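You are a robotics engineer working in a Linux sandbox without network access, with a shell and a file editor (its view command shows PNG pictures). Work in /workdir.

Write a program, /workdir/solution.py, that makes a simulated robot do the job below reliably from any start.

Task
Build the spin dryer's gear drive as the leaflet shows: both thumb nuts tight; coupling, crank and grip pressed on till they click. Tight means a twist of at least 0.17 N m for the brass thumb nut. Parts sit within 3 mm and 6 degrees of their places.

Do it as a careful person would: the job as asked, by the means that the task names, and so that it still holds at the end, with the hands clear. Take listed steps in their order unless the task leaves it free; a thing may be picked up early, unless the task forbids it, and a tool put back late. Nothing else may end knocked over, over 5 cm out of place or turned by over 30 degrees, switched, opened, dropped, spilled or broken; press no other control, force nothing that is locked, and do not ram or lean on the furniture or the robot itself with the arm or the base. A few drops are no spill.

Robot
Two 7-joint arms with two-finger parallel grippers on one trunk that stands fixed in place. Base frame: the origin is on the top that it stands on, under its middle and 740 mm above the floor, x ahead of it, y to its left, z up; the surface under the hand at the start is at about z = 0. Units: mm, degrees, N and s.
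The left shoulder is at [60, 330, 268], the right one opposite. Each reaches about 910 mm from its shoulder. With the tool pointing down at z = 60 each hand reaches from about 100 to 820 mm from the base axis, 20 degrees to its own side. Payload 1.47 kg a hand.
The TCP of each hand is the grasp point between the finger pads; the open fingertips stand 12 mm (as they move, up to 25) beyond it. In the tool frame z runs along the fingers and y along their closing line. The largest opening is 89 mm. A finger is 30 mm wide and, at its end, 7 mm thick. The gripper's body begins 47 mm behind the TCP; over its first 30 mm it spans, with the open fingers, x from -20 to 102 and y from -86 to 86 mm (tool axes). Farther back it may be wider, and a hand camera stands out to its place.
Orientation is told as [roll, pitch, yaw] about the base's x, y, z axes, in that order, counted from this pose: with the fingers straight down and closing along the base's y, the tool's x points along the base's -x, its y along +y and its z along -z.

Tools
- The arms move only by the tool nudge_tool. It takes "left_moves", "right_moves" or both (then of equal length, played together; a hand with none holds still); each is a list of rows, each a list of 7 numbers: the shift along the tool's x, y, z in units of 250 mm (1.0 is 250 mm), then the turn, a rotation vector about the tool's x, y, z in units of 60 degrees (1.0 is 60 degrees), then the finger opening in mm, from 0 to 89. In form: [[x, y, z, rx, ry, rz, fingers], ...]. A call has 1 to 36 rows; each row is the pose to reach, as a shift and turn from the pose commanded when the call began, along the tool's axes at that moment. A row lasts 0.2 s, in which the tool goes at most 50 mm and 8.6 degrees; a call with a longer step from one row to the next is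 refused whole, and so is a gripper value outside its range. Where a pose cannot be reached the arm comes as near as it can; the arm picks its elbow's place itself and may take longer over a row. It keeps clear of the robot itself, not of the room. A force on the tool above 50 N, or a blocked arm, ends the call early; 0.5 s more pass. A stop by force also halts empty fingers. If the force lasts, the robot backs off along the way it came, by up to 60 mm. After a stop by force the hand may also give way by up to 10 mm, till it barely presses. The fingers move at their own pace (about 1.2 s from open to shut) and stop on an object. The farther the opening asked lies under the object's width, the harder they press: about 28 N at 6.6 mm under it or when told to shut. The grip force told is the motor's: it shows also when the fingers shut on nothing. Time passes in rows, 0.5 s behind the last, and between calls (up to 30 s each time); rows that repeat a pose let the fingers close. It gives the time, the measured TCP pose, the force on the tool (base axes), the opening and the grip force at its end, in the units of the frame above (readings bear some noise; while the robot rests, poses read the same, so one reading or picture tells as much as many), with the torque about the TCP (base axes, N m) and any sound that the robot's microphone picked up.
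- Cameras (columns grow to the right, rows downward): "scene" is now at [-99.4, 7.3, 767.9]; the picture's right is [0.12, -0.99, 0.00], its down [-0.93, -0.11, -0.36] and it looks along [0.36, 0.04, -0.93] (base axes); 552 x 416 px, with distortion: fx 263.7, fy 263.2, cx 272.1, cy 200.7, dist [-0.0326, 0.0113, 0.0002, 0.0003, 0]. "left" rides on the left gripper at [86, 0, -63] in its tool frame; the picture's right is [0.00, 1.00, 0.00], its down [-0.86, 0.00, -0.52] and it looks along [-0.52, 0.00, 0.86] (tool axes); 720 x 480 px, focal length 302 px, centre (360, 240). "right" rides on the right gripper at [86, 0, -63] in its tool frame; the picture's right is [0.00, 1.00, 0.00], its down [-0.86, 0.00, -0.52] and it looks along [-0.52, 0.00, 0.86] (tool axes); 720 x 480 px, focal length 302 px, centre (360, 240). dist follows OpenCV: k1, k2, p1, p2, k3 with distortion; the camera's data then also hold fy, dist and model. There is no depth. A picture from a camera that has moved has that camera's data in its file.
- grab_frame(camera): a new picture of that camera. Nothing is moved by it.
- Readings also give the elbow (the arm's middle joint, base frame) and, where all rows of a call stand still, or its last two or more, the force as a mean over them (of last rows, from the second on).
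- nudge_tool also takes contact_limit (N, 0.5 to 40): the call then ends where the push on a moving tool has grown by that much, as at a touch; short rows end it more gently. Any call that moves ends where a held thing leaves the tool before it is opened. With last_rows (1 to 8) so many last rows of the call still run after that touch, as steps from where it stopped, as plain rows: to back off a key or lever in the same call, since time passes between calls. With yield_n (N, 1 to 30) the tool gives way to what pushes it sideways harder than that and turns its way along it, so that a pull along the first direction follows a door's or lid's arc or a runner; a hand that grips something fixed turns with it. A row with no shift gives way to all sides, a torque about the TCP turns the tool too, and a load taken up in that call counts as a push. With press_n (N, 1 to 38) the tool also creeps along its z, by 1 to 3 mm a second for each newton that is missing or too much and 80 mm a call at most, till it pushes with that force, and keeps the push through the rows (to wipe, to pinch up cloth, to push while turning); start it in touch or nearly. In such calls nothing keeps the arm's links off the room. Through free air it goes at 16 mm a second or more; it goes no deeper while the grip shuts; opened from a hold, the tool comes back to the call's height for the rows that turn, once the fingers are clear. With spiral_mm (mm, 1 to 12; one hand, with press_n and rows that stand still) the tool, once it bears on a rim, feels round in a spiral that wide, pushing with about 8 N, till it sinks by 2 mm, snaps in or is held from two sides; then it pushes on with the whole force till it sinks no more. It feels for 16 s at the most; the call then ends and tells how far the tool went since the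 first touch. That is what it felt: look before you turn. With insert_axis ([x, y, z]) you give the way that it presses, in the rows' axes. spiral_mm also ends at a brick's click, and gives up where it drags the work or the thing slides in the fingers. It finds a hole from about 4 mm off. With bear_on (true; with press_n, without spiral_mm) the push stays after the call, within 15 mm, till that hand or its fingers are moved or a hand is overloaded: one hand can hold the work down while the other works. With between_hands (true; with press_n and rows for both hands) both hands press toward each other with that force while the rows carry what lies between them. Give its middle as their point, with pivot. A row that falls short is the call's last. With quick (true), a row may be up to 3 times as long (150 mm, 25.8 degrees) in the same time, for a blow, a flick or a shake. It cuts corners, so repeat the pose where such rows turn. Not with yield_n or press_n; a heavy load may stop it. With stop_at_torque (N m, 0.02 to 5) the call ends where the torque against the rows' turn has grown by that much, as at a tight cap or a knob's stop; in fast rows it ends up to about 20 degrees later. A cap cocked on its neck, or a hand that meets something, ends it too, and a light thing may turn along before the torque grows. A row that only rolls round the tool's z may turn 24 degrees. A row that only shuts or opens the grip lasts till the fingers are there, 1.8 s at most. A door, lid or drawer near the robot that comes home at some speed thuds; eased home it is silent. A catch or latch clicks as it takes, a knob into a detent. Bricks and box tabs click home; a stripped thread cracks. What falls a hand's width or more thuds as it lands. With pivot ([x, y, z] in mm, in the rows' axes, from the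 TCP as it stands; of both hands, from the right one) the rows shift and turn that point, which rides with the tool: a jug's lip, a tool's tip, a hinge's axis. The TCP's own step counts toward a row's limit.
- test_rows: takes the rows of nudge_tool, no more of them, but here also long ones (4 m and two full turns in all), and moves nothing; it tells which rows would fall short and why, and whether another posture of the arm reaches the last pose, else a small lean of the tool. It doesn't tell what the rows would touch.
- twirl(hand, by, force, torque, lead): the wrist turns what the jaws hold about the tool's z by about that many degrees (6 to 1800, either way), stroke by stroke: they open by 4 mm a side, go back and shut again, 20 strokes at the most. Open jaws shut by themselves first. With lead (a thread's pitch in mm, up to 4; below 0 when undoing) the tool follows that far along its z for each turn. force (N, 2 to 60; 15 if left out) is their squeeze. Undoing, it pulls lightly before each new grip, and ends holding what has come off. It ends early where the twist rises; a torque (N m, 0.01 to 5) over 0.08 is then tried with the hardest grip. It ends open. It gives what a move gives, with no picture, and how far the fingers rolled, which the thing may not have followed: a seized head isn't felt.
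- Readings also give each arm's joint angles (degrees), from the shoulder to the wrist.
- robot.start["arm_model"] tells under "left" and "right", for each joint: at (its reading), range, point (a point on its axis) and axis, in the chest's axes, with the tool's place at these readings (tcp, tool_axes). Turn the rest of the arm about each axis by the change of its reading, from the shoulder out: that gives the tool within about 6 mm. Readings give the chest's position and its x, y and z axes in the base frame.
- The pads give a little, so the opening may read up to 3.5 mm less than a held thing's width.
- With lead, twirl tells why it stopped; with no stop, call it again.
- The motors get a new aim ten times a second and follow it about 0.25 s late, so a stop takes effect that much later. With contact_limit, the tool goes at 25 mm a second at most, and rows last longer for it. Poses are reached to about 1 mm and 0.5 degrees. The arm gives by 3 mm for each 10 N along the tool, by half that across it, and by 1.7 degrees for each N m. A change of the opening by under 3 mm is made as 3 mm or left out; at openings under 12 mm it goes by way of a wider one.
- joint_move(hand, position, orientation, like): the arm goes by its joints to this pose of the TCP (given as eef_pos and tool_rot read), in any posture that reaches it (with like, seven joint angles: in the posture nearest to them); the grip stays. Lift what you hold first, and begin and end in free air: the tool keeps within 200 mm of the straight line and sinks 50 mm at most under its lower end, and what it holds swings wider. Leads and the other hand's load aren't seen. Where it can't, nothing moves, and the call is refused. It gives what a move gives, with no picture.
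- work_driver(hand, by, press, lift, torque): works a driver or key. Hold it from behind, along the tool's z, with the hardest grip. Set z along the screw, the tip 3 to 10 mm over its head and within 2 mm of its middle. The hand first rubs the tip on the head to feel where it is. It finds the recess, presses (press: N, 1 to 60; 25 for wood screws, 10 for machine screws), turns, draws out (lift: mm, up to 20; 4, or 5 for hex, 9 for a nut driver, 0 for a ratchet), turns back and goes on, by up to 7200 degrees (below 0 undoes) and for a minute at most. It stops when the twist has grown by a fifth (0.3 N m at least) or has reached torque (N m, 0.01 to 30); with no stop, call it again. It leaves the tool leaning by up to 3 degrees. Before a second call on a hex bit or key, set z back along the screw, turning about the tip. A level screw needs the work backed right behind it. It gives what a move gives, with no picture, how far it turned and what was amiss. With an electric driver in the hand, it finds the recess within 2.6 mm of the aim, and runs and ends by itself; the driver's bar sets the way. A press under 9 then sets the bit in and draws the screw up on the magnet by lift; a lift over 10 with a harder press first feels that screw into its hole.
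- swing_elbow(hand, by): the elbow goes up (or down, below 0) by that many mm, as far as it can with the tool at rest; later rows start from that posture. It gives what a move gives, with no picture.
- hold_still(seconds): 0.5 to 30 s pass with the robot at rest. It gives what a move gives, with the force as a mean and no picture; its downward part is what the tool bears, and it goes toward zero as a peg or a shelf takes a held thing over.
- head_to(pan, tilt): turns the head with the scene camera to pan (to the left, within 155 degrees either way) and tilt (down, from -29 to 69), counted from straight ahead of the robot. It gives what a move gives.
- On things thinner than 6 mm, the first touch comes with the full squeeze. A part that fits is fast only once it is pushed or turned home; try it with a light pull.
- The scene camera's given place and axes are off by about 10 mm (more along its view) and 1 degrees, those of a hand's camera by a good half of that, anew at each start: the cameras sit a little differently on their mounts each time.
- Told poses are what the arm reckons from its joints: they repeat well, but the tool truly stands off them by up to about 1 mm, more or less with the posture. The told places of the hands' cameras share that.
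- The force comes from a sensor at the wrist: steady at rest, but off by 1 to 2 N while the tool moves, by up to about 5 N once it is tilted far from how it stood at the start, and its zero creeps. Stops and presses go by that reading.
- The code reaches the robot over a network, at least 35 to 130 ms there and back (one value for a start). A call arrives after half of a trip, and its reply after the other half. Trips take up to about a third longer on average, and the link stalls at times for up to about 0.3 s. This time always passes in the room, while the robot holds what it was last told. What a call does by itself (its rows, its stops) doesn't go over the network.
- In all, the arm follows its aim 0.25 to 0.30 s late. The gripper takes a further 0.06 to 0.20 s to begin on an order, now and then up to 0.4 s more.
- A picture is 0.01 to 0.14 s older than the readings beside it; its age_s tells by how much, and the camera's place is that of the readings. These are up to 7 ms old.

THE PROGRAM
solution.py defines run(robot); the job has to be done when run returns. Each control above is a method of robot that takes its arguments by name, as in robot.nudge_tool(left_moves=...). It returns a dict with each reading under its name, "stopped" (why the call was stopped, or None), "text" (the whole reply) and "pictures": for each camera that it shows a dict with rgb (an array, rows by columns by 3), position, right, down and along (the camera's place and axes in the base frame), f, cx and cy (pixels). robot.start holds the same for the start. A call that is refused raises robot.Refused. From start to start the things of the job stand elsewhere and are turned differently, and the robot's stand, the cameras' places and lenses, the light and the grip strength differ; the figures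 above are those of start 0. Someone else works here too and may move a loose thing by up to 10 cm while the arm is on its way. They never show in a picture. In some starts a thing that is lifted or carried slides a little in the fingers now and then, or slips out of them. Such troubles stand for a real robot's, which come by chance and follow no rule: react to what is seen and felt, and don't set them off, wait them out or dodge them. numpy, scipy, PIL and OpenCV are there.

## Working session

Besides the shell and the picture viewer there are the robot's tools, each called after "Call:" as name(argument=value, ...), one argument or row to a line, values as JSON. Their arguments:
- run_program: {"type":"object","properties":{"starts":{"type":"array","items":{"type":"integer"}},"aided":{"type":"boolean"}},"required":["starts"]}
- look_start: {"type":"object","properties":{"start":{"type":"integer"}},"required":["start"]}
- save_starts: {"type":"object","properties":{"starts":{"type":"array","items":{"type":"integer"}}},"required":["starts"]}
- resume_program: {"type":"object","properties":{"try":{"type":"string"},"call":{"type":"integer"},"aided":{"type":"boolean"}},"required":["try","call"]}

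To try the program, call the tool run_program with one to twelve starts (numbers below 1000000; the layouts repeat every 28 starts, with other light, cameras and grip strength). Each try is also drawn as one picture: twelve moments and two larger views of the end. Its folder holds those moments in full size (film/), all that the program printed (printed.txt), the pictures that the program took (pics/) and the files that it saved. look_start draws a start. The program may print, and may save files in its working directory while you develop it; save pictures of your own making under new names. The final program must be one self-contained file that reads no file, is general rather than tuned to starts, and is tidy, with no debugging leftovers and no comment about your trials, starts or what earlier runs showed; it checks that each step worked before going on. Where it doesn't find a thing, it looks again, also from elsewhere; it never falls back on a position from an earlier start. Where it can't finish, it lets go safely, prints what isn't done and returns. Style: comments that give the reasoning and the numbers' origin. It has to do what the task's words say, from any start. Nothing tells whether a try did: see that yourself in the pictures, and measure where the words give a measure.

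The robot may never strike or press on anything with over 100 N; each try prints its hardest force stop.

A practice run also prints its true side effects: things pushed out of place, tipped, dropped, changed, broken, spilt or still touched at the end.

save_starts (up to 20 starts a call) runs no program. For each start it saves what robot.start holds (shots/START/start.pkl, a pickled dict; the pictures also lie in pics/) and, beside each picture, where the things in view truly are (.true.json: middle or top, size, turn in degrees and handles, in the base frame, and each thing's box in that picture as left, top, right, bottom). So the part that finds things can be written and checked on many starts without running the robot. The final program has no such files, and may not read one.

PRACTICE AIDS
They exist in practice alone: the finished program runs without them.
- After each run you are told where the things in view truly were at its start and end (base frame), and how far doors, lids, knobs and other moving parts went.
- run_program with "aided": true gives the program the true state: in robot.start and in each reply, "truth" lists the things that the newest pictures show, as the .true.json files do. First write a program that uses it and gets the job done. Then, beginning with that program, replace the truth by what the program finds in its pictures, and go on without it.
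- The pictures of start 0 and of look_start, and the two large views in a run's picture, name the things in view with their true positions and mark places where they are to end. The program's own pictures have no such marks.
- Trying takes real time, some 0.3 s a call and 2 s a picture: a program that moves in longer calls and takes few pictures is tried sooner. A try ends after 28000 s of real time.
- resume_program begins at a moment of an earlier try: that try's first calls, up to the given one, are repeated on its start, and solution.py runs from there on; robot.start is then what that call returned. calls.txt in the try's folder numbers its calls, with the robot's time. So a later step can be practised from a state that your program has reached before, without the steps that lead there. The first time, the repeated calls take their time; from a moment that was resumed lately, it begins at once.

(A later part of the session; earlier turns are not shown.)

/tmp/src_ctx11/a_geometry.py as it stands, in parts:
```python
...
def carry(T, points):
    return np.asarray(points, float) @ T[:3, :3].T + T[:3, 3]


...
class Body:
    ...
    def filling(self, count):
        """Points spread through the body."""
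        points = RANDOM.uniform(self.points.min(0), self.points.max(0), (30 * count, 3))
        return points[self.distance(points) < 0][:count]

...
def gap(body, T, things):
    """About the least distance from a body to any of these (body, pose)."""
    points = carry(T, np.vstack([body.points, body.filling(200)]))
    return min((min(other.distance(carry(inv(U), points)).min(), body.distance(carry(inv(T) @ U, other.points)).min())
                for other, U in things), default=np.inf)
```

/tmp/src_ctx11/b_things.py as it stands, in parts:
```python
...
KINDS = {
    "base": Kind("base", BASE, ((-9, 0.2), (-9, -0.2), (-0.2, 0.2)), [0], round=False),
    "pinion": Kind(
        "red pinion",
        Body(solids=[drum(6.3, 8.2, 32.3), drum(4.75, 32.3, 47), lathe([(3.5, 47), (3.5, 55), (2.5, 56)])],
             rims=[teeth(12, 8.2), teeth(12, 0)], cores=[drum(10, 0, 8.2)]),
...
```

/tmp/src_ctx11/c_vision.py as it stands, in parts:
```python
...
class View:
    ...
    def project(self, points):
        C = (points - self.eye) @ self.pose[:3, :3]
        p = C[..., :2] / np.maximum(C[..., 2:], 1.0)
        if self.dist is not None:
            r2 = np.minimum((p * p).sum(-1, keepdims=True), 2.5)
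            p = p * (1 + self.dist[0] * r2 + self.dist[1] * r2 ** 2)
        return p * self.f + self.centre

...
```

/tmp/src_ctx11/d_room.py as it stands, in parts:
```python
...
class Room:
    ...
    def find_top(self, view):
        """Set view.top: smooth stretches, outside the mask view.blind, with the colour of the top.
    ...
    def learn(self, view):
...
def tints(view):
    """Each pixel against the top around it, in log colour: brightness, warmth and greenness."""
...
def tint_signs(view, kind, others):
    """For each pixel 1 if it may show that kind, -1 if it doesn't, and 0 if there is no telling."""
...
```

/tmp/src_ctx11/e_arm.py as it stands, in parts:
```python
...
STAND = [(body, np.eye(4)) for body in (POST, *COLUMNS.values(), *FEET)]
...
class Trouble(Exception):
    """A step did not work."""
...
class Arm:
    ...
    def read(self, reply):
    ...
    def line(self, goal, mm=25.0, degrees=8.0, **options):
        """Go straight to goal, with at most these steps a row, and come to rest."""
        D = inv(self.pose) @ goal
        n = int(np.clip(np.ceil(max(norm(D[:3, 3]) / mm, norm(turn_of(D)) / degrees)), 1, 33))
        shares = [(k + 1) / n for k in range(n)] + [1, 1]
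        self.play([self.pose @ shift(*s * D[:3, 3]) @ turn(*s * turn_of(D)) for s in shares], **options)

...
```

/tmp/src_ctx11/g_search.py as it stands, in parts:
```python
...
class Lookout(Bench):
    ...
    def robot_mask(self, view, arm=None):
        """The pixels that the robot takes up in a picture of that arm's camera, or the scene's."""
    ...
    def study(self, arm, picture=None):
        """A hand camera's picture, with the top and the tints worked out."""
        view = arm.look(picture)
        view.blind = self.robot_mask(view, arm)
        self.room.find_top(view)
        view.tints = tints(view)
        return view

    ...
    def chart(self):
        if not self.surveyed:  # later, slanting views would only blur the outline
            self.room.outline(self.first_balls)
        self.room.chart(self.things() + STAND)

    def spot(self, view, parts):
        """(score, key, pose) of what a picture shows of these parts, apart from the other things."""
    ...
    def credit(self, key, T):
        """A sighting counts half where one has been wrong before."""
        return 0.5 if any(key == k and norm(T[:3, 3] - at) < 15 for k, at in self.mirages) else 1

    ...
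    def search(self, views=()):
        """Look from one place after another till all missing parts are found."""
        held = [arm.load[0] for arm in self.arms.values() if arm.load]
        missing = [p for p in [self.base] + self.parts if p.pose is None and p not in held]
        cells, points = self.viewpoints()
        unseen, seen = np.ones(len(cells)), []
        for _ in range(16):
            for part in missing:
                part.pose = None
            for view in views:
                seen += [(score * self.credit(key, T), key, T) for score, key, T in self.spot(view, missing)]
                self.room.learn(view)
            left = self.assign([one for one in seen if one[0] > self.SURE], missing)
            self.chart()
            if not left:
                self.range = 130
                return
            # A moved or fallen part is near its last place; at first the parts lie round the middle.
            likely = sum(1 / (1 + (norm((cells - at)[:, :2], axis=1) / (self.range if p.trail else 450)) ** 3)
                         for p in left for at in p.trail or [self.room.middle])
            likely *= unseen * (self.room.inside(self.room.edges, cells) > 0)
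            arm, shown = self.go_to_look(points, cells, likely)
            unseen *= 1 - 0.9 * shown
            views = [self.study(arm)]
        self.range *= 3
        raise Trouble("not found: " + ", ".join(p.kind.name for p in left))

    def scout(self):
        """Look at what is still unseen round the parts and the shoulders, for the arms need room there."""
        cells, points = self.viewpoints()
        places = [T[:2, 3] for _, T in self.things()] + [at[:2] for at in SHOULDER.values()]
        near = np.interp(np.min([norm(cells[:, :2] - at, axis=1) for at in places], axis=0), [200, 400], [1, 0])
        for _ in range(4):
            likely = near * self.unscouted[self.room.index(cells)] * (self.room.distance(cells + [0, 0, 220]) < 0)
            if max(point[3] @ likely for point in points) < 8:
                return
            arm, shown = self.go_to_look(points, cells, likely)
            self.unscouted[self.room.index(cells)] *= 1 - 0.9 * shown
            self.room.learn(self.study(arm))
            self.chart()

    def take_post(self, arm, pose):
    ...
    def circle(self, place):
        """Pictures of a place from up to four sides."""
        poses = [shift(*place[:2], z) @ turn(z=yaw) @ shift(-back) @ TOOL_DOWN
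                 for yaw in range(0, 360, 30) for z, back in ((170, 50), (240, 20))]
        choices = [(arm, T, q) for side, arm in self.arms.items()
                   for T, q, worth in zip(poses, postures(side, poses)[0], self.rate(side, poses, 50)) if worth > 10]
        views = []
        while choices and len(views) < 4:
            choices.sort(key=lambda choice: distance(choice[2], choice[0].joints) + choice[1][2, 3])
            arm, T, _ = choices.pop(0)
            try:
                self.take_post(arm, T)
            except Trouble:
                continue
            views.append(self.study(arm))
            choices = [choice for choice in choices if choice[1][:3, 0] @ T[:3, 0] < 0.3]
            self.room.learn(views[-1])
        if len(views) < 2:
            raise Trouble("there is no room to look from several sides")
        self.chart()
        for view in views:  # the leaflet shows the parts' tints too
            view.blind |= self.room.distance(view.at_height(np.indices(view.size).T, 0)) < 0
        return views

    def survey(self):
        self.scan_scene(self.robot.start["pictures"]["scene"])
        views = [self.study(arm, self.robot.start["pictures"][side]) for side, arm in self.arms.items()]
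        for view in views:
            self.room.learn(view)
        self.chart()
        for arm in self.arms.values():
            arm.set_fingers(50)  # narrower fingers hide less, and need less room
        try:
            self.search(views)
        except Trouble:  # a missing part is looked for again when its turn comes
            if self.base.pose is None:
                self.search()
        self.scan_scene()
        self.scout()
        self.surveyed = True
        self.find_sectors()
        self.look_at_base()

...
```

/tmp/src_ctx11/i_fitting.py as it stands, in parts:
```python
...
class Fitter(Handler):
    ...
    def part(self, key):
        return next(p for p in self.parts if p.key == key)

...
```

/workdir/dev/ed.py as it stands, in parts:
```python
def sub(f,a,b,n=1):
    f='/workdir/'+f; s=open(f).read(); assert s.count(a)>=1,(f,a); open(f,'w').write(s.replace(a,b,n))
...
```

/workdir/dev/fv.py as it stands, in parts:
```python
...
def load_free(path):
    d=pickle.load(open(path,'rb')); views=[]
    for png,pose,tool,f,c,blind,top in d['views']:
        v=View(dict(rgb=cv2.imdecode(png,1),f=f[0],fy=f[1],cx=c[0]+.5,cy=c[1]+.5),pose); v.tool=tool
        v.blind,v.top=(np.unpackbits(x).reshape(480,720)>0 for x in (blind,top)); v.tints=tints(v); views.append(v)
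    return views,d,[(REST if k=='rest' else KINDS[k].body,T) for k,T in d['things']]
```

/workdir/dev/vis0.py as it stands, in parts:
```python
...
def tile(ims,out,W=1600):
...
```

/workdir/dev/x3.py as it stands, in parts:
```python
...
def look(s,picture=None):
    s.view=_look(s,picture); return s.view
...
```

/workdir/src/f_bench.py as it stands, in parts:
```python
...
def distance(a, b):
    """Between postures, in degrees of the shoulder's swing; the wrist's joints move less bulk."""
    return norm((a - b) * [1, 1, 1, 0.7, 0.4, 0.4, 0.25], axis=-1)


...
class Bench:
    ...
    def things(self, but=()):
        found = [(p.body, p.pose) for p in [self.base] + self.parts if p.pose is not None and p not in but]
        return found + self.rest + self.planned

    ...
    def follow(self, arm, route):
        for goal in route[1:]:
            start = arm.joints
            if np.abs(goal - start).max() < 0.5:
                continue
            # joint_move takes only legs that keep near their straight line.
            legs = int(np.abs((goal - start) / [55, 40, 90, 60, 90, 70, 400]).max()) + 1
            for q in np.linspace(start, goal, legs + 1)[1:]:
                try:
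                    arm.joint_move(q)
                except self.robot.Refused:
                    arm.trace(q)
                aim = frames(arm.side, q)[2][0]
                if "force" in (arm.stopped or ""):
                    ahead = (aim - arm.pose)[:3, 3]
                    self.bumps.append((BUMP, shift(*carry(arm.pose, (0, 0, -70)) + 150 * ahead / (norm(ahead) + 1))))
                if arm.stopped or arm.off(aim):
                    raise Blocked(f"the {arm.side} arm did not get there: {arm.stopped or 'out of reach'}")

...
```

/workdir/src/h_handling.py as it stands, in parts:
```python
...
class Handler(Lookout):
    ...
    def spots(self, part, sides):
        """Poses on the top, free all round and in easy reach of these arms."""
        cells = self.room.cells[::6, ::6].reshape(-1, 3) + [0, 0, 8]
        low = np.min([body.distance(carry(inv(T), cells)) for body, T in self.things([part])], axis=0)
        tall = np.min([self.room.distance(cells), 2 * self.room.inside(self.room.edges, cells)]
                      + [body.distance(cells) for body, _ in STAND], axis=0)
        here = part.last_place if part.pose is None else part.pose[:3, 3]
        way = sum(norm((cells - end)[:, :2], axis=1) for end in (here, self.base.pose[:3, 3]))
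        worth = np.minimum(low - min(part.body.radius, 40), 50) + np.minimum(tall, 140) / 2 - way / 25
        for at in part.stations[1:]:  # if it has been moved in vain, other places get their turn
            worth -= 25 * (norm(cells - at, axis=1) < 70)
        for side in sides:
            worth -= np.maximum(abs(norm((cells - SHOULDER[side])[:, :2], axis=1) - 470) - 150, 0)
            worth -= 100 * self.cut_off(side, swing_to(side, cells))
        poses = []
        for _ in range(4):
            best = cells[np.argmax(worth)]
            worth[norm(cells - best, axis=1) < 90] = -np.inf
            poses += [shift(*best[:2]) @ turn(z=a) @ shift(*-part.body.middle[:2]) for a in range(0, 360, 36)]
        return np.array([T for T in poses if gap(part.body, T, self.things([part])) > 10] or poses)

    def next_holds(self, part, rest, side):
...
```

```bash
cd /workdir && python3 - <<'EOF'
exec(open('dev/ed.py').read())
sub('src/h_handling.py','''        return np.array([T for T in poses if gap(part.body, T, self.things([part])) > 10] or poses)
''','''        bulk = part.body.filling(200)
        return np.array([T for T in poses if self.room.distance(carry(T, bulk)).min() > 25
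                         and gap(part.body, T, self.things([part]) + STAND) > 10] or poses)
''')
sub('src/f_bench.py','''            # joint_move takes only legs that keep near their straight line.
            legs = int(np.abs((goal - start) / [55, 40, 90, 60, 90, 70, 400]).max()) + 1
''','''            # joint_move takes only legs that keep near their straight line.
            legs = int(np.abs((goal - start) / [55, 40, 90, 60, 90, 70, 400]).max()) + 1
            if arm.load:  # in short legs it stays slow, so that a part that slips is not flung away
                legs += int(distance(start, goal) / 8)
''')
EOF
sed -n '594,850p' runs/040_start135/log.txt | grep -v "^#" | cut -c1-200; python3 dev/m.py 040_start135 665
```

```text
FUMBLE bridge throw [ 283. -134.  149.] 210
!! the held thing left the tool
!! the silver bridge plate slipped out of the fingers
CIRCLE [291. -52. 162.]
  FREE bridge 0.20 [465.6  66.4  67.4] y-104.4 t141.8 on base [-28.1 196.5  67.6] y-0.9 t141.8 TRUTH d[182.2 197.3  48.7] y-90.0 t90 z[0.0, 32.0] 5s
CIRCLE [ 261. -211.   14.]
  FREE bridge 0.08 [270.2  83.9  48.4] y-102.8 t26.8 on base [ 0.5  2.4 48.6] y0.7 t26.8 TRUTH d[-15.4 217.2  35.5] y-90.0 t90 z[0.0, 32.0] 2s
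CIRCLE [268.  85.  -0.]
  FREE bridge 0.13 [268.   84.6  41.5] y-103.9 t0.0 on base [ 0.3  0.1 41.7] y-0.4 t0.0 TRUTH d[-16.  217.6  29. ] y-90.0 t90 z[0.0, 32.0] 4s
SEARCH
  found base[268.  85.] bridge[319. 781.] nut[359.  66.] nut[210. -51.] coupling[147.  99.] crank[129.   1.]t90 grip[ 191. -126.]t90
DRAG bridge
  seen bridge None d [0. 0.] m0.08 TRUTH d[ 34.6 914.    1.5] y-90.0 t90 z[0.0, 32.0]
!! the silver bridge plate is not where it was
CIRCLE [319. 781.  14.]
!! there is no room to look from several sides
CIRCLE [291. -52. 162.]
  FREE bridge 0.13 [462.8  55.   64.7] y74.4 t41.6 on base [-16.4 196.4  64.9] y177.9 t41.6 TRUTH d[177.9 190.2  51.4] y-90.0 t90 z[0.0, 32.0] 8s
CIRCLE [ 261. -211.   14.]
  FREE bridge 0.10 [273.   81.7  41.6] y-105.1 t27.8 on base [ 2.   5.6 41.8] y-1.6 t27.8 TRUTH d[-12.5 215.3  28.7] y-90.0 t90 z[0.0, 32.0] 2s
CIRCLE [268.  85.  -0.]
  FREE bridge 0.06 [272.8  82.   35.8] y-99.0 t12.3 on base [ 1.8  5.4 35.9] y4.5 t12.3 TRUTH d[-10.5 215.2  23.2] y-90.0 t90 z[0.0, 32.0] 5s
SEARCH
  found base[268.  85.] bridge[277. 810.] nut[359.  66.] nut[210. -51.] coupling[147.  99.] crank[129.   1.]t90 grip[ 191. -126.]t90
DRAG bridge
!! no hand can get at the silver bridge plate
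CIRCLE [277. 810.   0.]
!! there is no room to look from several sides
CIRCLE [291. -52. 162.]
  FREE bridge 0.11 [460.2  56.9  87.2] y73.4 t63.8 on base [-17.6 193.5  87.3] y176.9 t63.8 TRUTH d[173.8 191.9  72.7] y-90.0 t90 z[0.0, 32.0] 8s
CIRCLE [ 261. -211.   14.]
  FREE bridge 0.10 [267.9  84.   47.3] y-101.6 t8.3 on base [ 0.9  0.1 47.4] y1.9 t8.3 TRUTH d[-16.6 216.9  34.7] y-90.0 t90 z[0.0, 32.0] 7s
CIRCLE [268.  85.  -0.]
  FREE bridge 0.09 [260.1  79.6  38.3] y-104.3 t27.1 on base [ 7.  -6.4 38.4] y-0.8 t27.1 TRUTH d[-25.4 213.   25.4] y-90.0 t90 z[0.0, 32.0] 5s
SEARCH
  found base[268.  85.] bridge[464. -25.] nut[359.  66.] nut[210. -51.] coupling[147.  99.] crank[129.   1.]t90 grip[ 191. -126.]t90
DRAG bridge
  seen bridge [463.4 -29.1  -0. ] y-97.7 t0.0 d [-0.1 -4.3] m0.44 TRUTH d[179.4 103.9 -12.5] y-90.0 t90 z[0.0, 32.0]
!! the silver bridge plate lies otherwise than it seemed
DRAG bridge
  seen bridge [463.3 -31.1  -0. ] y82.3 t0.0 d [-0.2 -2. ] m0.43 TRUTH d[179.3 101.9 -12.5] y-90.0 t90 z[0.0, 32.0]
!! the silver bridge plate lies otherwise than it seemed
DRAG bridge
  seen bridge [463.7 -28.   -0. ] y-97.8 t0.0 d [0.4 3.1] m0.43 TRUTH d[179.7 105.  -12.5] y-90.0 t90 z[0.0, 32.0]
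!! the silver bridge plate lies otherwise than it seemed
```

View /workdir/dev/v.png

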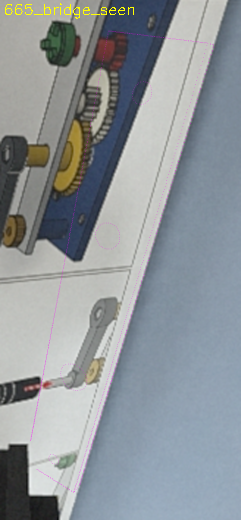

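```bash
cd /workdir && sed -n '594,640p' runs/040_start135/log.txt | grep grab | head -8; cat dev/fv.py
```

```text
#455 grab_ camera=left 
#457 grab_ camera=left 
#459 grab_ camera=left 
#461 grab_ camera=left 
#463 grab_ camera=left 
#465 grab_ camera=left 
#468 grab_ camera=left 
#474 grab_ camera=right 
exec(open('/workdir/dev/replay.py').read())
def load_free(path):
    d=pickle.load(open(path,'rb')); views=[]
    for png,pose,tool,f,c,blind,top in d['views']:
        v=View(dict(rgb=cv2.imdecode(png,1),f=f[0],fy=f[1],cx=c[0]+.5,cy=c[1]+.5),pose); v.tool=tool
        v.blind,v.top=(np.unpackbits(x).reshape(480,720)>0 for x in (blind,top)); v.tints=tints(v); views.append(v)
    return views,d,[(REST if k=='rest' else KINDS[k].body,T) for k,T in d['things']]
```

```bash
cd /workdir && cat > /tmp/b.py <<'EOF'
exec(open('/workdir/dev/fv.py').read())
views,d,o=load_free(sys.argv[1]); ims=[]
for v in views:
    c=v.project(np.array(eval(sys.argv[2]),float)).astype(int); s=tint_signs(v,d['kind'],o)
    cr=lambda im: np.pad(im,((200,200),(200,200),(0,0)))[c[1]+80:c[1]+320,c[0]+30:c[0]+370]
    ims.append(np.vstack([cr(v.rgb),cr(np.uint8(np.dstack([s*127+127]*3)))]))
tile(ims,'dev/v.png',1400)
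EOF
python3 /tmp/b.py runs/040_start135/461_bridge_free.pkl 284,-133,16
```

```text
Traceback (most recent call last):
  File "/tmp/b.py", line 2, in <module>
    views,d,o=load_free(sys.argv[1]); ims=[]
              ~~~~~~~~~^^^^^^^^^^^^^
  File "<string>", line 3, in load_free
FileNotFoundError: [Errno 2] No such file or directory: 'runs/040_start135/461_bridge_free.pkl'
```

View /workdir/dev/v.png

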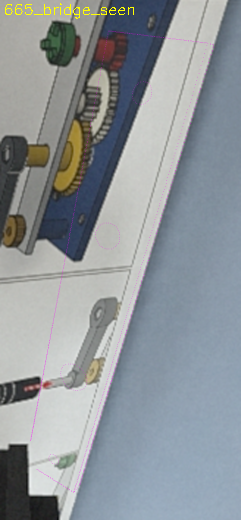

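```bash
cd /workdir && python3 /tmp/b.py $(ls runs/040_start135/*_bridge_free.pkl | head -1) 284,-133,16
```

```text
(no output)
```

View /workdir/dev/v.png

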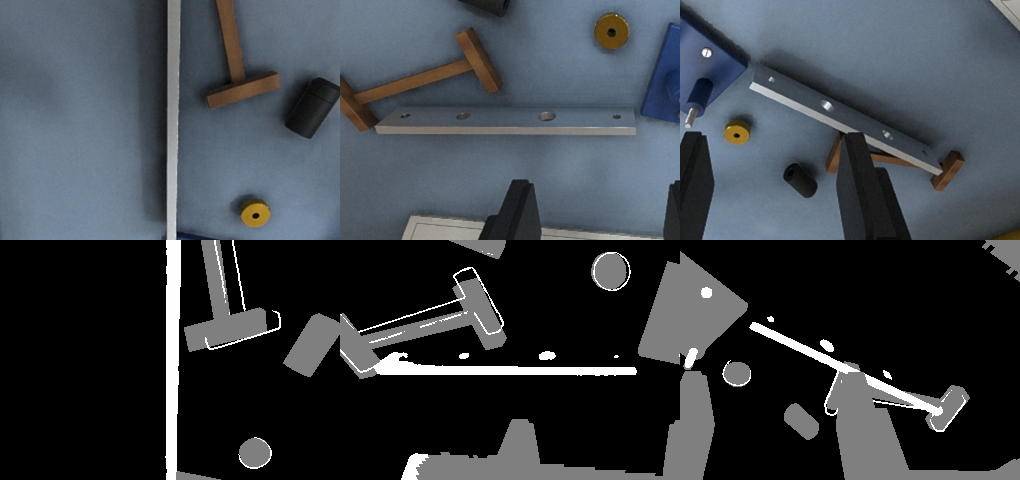

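```bash
cd /workdir && for f in runs/0[34]*/log.txt; do awk -v f=$f '/bridge plate slipped/{s=1} s&&/FREE bridge/{print f, $0; s=0}' $f; done | sed -E 's/runs.//; s/.log.txt +FREE bridge//; s/on base.*TRUTH/TRUTH/' | cut -c1-150; sed -n '266,760p' runs/040_start131/log.txt | grep -v "^#" | cut -c1-170 | head -40
```

```text
034_start22 0.76 [336.5 -34.6  10.8] y123.1 t166.4 TRUTH d[-1.2 -0.1  3.4] y-57.0 t180 z[0.0, 7.0] 8s
034_start23 0.47 [268.4  85.5  44.1] y-103.7 t0.0 TRUTH d[-0.6 -0.5 -1.4] y-104.0 t0 z[45.0, 52.0] 8s
034_start25 0.67 [292.2 -57.    9.9] y-104.1 t5.4 TRUTH d[-0.7  0.3  0.4] y-104.0 t175 z[0.0, 27.0] 9s
034_start26 0.60 [ 364.9 -248.7   44.5] y-82.6 t0.0 TRUTH d[-0.1  0.3 -1. ] y-82.0 t0 z[45.0, 52.0] 8s
035_start0 0.46 [213.6 -45.3  13.2] y-96.4 t0.0 TRUTH d[-0.4  0.7 -1.3] y-96.0 t0 z[14.0, 21.0] 9s
035_start19 0.78 [289.1  26.4  10.6] y126.1 t168.0 TRUTH d[ 0.5  0.9 -0.9] y-54.0 t162 z[0.0, 17.0] 8s
035_start2 0.42 [ 473.7 -128.5   23.4] y-93.4 t125.4 TRUTH d[147.9  45.8  12.3] y-84.0 t8 z[0.0, 19.0] 6s
035_start25 0.82 [297.4 -56.7  16.9] y76.0 t174.5 TRUTH d[-0.6 -0.   0.5] y-104.0 t175 z[0.0, 26.0] 8s
035_start26 0.61 [ 366.  -249.4   62.5] y-79.9 t0.1 TRUTH d[-0.  -0.4 -1. ] y-80.0 t0 z[63.0, 70.0] 8s
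035_start3 0.71 [301.6  52.1   8. ] y-79.0 t178.4 TRUTH d[-0.3 -0.9  0.5] y-79.0 t0 z[0.0, 7.0] 11s
035_start4 0.64 [470.6   1.3  13.5] y-56.7 t0.0 TRUTH d[-0.4  0.3 -1. ] y-57.0 t0 z[14.0, 21.0] 7s
036_start1 0.50 [ 465.7 -393.9   13.1] y-114.6 t0.0 TRUTH d[-0.3  0.1 -1.4] y-115.0 t0 z[14.0, 21.0] 12s
036_start11 0.44 [ 293.8 -269.4   44.2] y-85.3 t0.0 TRUTH d[ 0.8  0.6 -1.3] y-85.0 t0 z[45.0, 52.0] 9s
036_start12 0.76 [ 366.6 -278.    12.8] y-109.9 t171.5 TRUTH d[0.  0.1 0.3] y-110.0 t9 z[0.0, 19.0] 15s
036_start19 0.61 [293.5  13.3  11.6] y-65.2 t162.3 TRUTH d[-0.4 -0.1  0.2] y-65.0 t162 z[0.0, 17.0] 14s
036_start2 0.66 [ 312.  -179.3   14.3] y-108.4 t166.4 TRUTH d[ 0.2  0.8 -0.1] y-109.0 t14 z[0.0, 22.0] 15s
036_start3 0.68 [307.3  52.2   0. ] y-90.8 t0.0 TRUTH d[ 0.3 -0.8 -0.5] y-91.0 t0 z[0.0, 7.0] 16s
036_start6 0.65 [351.4 -43.5  14.1] y-62.3 t167.1 TRUTH d[-0.3  0.3 -0.3] y-62.0 t13 z[0.0, 21.0] 11s
040_start131 0.51 [260.9 -21.7  33.7] y-21.3 t158.3 TRUTH d[-0.4  0.6 -0.5] y-21.0 t23 z[0.0, 61.0] 13s
040_start132 0.94 [ 244.2 -127.     9. ] y-124.7 t0.0 TRUTH d[ 0.2 -0.  -1.5] y-125.0 t0 z[10.0, 17.0] 16s
040_start133 0.70 [ 377.4 -433.1    0. ] y-107.9 t0.0 TRUTH d[ 0.4 -0.1 -0.5] y-108.0 t0 z[0.0, 7.0] 9s
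040_start135 0.20 [465.6  66.4  67.4] y-104.4 t141.8 TRUTH d[182.2 197.3  48.7] y-90.0 t90 z[0.0, 32.0] 5s
040_start136 0.74 [ 245.4 -293.8    0. ] y-142.5 t0.0 TRUTH d[ 0.4  0.2 -0.5] y-142.0 t0 z[0.0, 7.0] 12s
040_start137 0.42 [ 284.5 -121.8   14. ] y-93.7 t0.8 TRUTH d[-0.5  0.2 -0.5] y-94.0 t0 z[14.0, 21.0] 10s
040_start157 0.58 [ 349.2 -362.1   22.1] y-64.8 t12.4 TRUTH d[-5.5 11.2 -0.4] y-65.0 t168 z[0.0, 51.0] 13s
FUMBLE bridge throw [241. -18. 158.] 231
!! the held thing left the tool
!! the silver bridge plate slipped out of the fingers
CIRCLE [216.  21. 150.]
  FREE bridge 0.51 [260.9 -21.7  33.7] y-21.3 t158.3 on base [64.6 17.  33.8] y37.1 t158.3 TRUTH d[-0.4  0.6 -0.5] y-21.0 t23 z[0.0, 61.0] 13s
TAKE bridge left [60.3  0.  27.8] lean 6 rate 25.5 cpu 97
  seen bridge [259.3 -18.6  27.2] y-21.2 t21.7 d [-0.9  0.5] m0.76 TRUTH d[-1.4  1.1 -0.5] y-21.0 t23 z[0.0, 61.0]
  seen bridge [260.5 -19.2  27.2] y-21.1 t21.7 d [ 1.1 -0.6] m0.74 TRUTH d[-0.2  0.5 -0.5] y-21.0 t23 z[0.0, 61.0]
  held [62.4 -0.2 20.1] m0.65 TRUTH d[ -0.1  13.5 -79.5] y-21.0 t23 z[79.0, 141.0]
SETDOWN bridge right
  load [62.4 -0.1 20.3] [0. 0. 0.] m0.75 TRUTH d[-0.4 -0.6  0. ] y36.0 t1 z[20.0, 28.0]
TAKE bridge left [ 0.3  0.  29.8] lean 25 rate 25.7 cpu 103
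  seen bridge [-211.    89.3    0. ] y36.0 t0.0 d [-1.  -0.7] m0.86 TRUTH d[-1.  -0.7 -0.5] y36.0 t0 z[0.0, 7.0]
  seen bridge [-210.5   89.5    0. ] y36.0 t0.0 d [0.6 0.2] m0.64 TRUTH d[-0.5 -0.5 -0.5] y36.0 t0 z[0.0, 7.0]
  held [12.5 -0.  25.9] m0.50 TRUTH d[ 12.6   8.7 -78.5] y36.0 t0 z[78.0, 85.0]
SETDOWN bridge right
  load [12.7 -0.  26.3] [0. 0. 0.] m0.59 TRUTH d[-1.  -0.5 -0.7] y36.0 t0 z[21.0, 28.0]
TAKE bridge left [ 0.3  0.  29.8] lean 25 rate 25.7 cpu 109
  seen bridge [-211.   90.    0.] y36.0 t0.0 d [-1.  0.] m0.86 TRUTH d[-1.  -1.  -0.5] y36.0 t0 z[0.0, 7.0]
  seen bridge [-210.6   90.2    0. ] y35.9 t0.0 d [0.5 0.2] m0.57 TRUTH d[-0.6 -0.8 -0.5] y36.0 t0 z[0.0, 7.0]
  held [12.7  0.  26.2] m0.59 TRUTH d[ 13.6  10.3 -77.5] y36.0 t0 z[78.0, 85.0]
SETDOWN bridge right
  load [13.   0.  26.5] [0.  0.3 0. ] m0.70 TRUTH d[-0.8  0.1 -0.4] y36.0 t0 z[21.0, 28.0]
TAKE bridge left [-54.7   0.   29.8] lean 25 rate 25.7 cpu 114
  seen bridge [-211.2   89.6    0. ] y36.0 t0.0 d [-1.2 -0.4] m0.82 TRUTH d[-1.2 -0.4 -0.5] y36.0 t0 z[0.0, 7.0]
  seen bridge [-210.6   89.5    0. ] y35.9 t0.0 d [ 0.6 -0.1] m0.60 TRUTH d[-0.6 -0.5 -0.5] y36.0 t0 z[0.0, 7.0]
  held [-36.6  -0.1  50.4] m0.56 TRUTH d[ 13.5   9.8 -75.5] y36.0 t0 z[75.0, 83.0]
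SETDOWN bridge right
  load [-40.5   0.   46. ] [ 0. -7.  0.] m0.37 TRUTH d[ 0.2 -0.4 -1.6] y1.0 t8 z[13.0, 47.0]
TAKE bridge left [-54.7   0.   29.8] lean 25 rate 25.6 cpu 117
  seen bridge [-122.5   60.6    0. ] y1.2 t0.0 d [-2.5  0.6] m0.77 TRUTH d[-1.5  0.6 -0.5] y1.0 t0 z[0.0, 7.0]
  seen bridge None d [0. 0.] m0.40 TRUTH d[-1.5  0.6 -0.5] y1.0 t0 z[0.0, 7.0]
!! the silver bridge plate is not where it was
CIRCLE [-122.   61.    0.]
!! there is no room to look from several sides
CIRCLE [212.  24.  -0.]
  FREE bridge 0.07 [209.8  30.   33.9] y-56.8 t62.4 on base [-6.1  0.7 34. ] y1.6 t62.4 TRUTH d[333.4 -28.2  31.6] y1.0 t0 z[0.0, 7.0] 5s
SEARCH
  found base[212.  24.] bridge[463.  40.] nut[ 495. -209.] nut[343.  97.] coupling[ 268. -217.] crank[  45. -195.]t90 grip[426. -59.]t90
DRAG bridge
```

```bash
cd /workdir && python3 - <<'EOF'
exec(open('dev/ed.py').read())
f='src/g_search.py'
sub(f,'''        """A hand camera's picture, with the top and the tints worked out."""
        view = arm.look(picture)
        view.blind = self.robot_mask(view, arm)
        self.room.find_top(view)
        view.tints = tints(view)
''','''        """A hand camera's picture, with the free room and the tints worked out."""
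        view = arm.look(picture)
        view.blind = self.robot_mask(view, arm)
        self.room.find_top(view)
        self.room.learn(view)
        self.chart()
        view.tints = tints(view)
''')
sub(f,'''                seen += [(score * self.credit(key, T), key, T) for score, key, T in self.spot(view, missing)]
                self.room.learn(view)
''','''                seen += [(score * self.credit(key, T), key, T) for score, key, T in self.spot(view, missing)]
''')
sub(f,'''            self.room.learn(self.study(arm))
            self.chart()
''','''            self.study(arm)
''')
sub(f,'''            self.room.learn(views[-1])
''','')
sub(f,'''            raise Trouble("there is no room to look from several sides")
        self.chart()
''','''            raise Trouble("there is no room to look from several sides")
''')
sub(f,'''        for view in views:
            self.room.learn(view)
        self.chart()
        for arm in self.arms.values():''','''        for arm in self.arms.values():''')
sub(f,'''        """A sighting counts half where one has been wrong before."""
''','''        """A sighting counts half where one has been wrong before, and nothing in the leaflet or the bins."""
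        if self.surveyed and self.room.distance(carry(T, KINDS[key].body.middle)) < -5:
            return 0
''')
EOF
grep -n "credit" src/*.py; dev/build.sh dev/x_common.py dev/x3.py; cat dev/p4.sh; timeout 560 dev/p4.sh 0 5 11 19 2>&1 | tail -20
```

```text
src/g_search.py:84:    def credit(self, key, T):
src/g_search.py:118:                seen += [(score * self.credit(key, T), key, T) for score, key, T in self.spot(view, missing)]
src/i_fitting.py:147:        on_top = [(score * self.credit(key, T), key, T) for view in views for score, key, T in self.spot(view, [part])]
src/i_fitting.py:150:        score, T = max(((score * self.credit(part.key, T), T) for score, T in found), key=lambda one: one[0], default=(0, None))
#!/bin/bash
cd /workdir; export OMP_NUM_THREADS=1 OPENBLAS_NUM_THREADS=1
echo "$@" | tr ' ' '\n' | xargs -P2 -n1 timeout 400 python dev/p4.py 2>&1 | sort -n | tail -30 | cut -c1-330
0 |pi l9 M11 |wh r26 M26 |sp r23 M15 |ye l20/25 r25 M26 |br r14 M26 |nu l16/25 r17 M16 s168 |nu r19 M15 s168 |co l15 M12 |cr r3/34 r15 M26 |gr r19/55 r14 M22 44s
5 |pi r16 M15 |wh r16 M15 |sp l14/25 l13 M15 |ye r16 M17 |br r16 M16 |nu r12 M12 s168 |nu r17 M10 s168 |co r23/25 r16 M16 |cr r26/55 r18 M18 |gr r26/104 r19/62 r21 M22 37s
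11 |pi r14 M16 |wh l24 M19 |sp l19 M15 |ye r19 M18 |br r14 M16 |nu l24/45 r14 M13 s168 |nu r11 M11 s168 |co r11 M17 |cr r13/48 r14 M19 |gr r3/62 r19 M23 32s
19 |pi l21 M17 |wh r21 M19 |sp l19 M8 |ye l10/45 r17/45 r23 M23 |br l26 M20 |nu r22 M15 s168 |nu r18 M13 s168 |co l26 M23 |cr r11/90 r19/41 r18 M26 |gr l17/90 r25/69 r26 M26 47s
```

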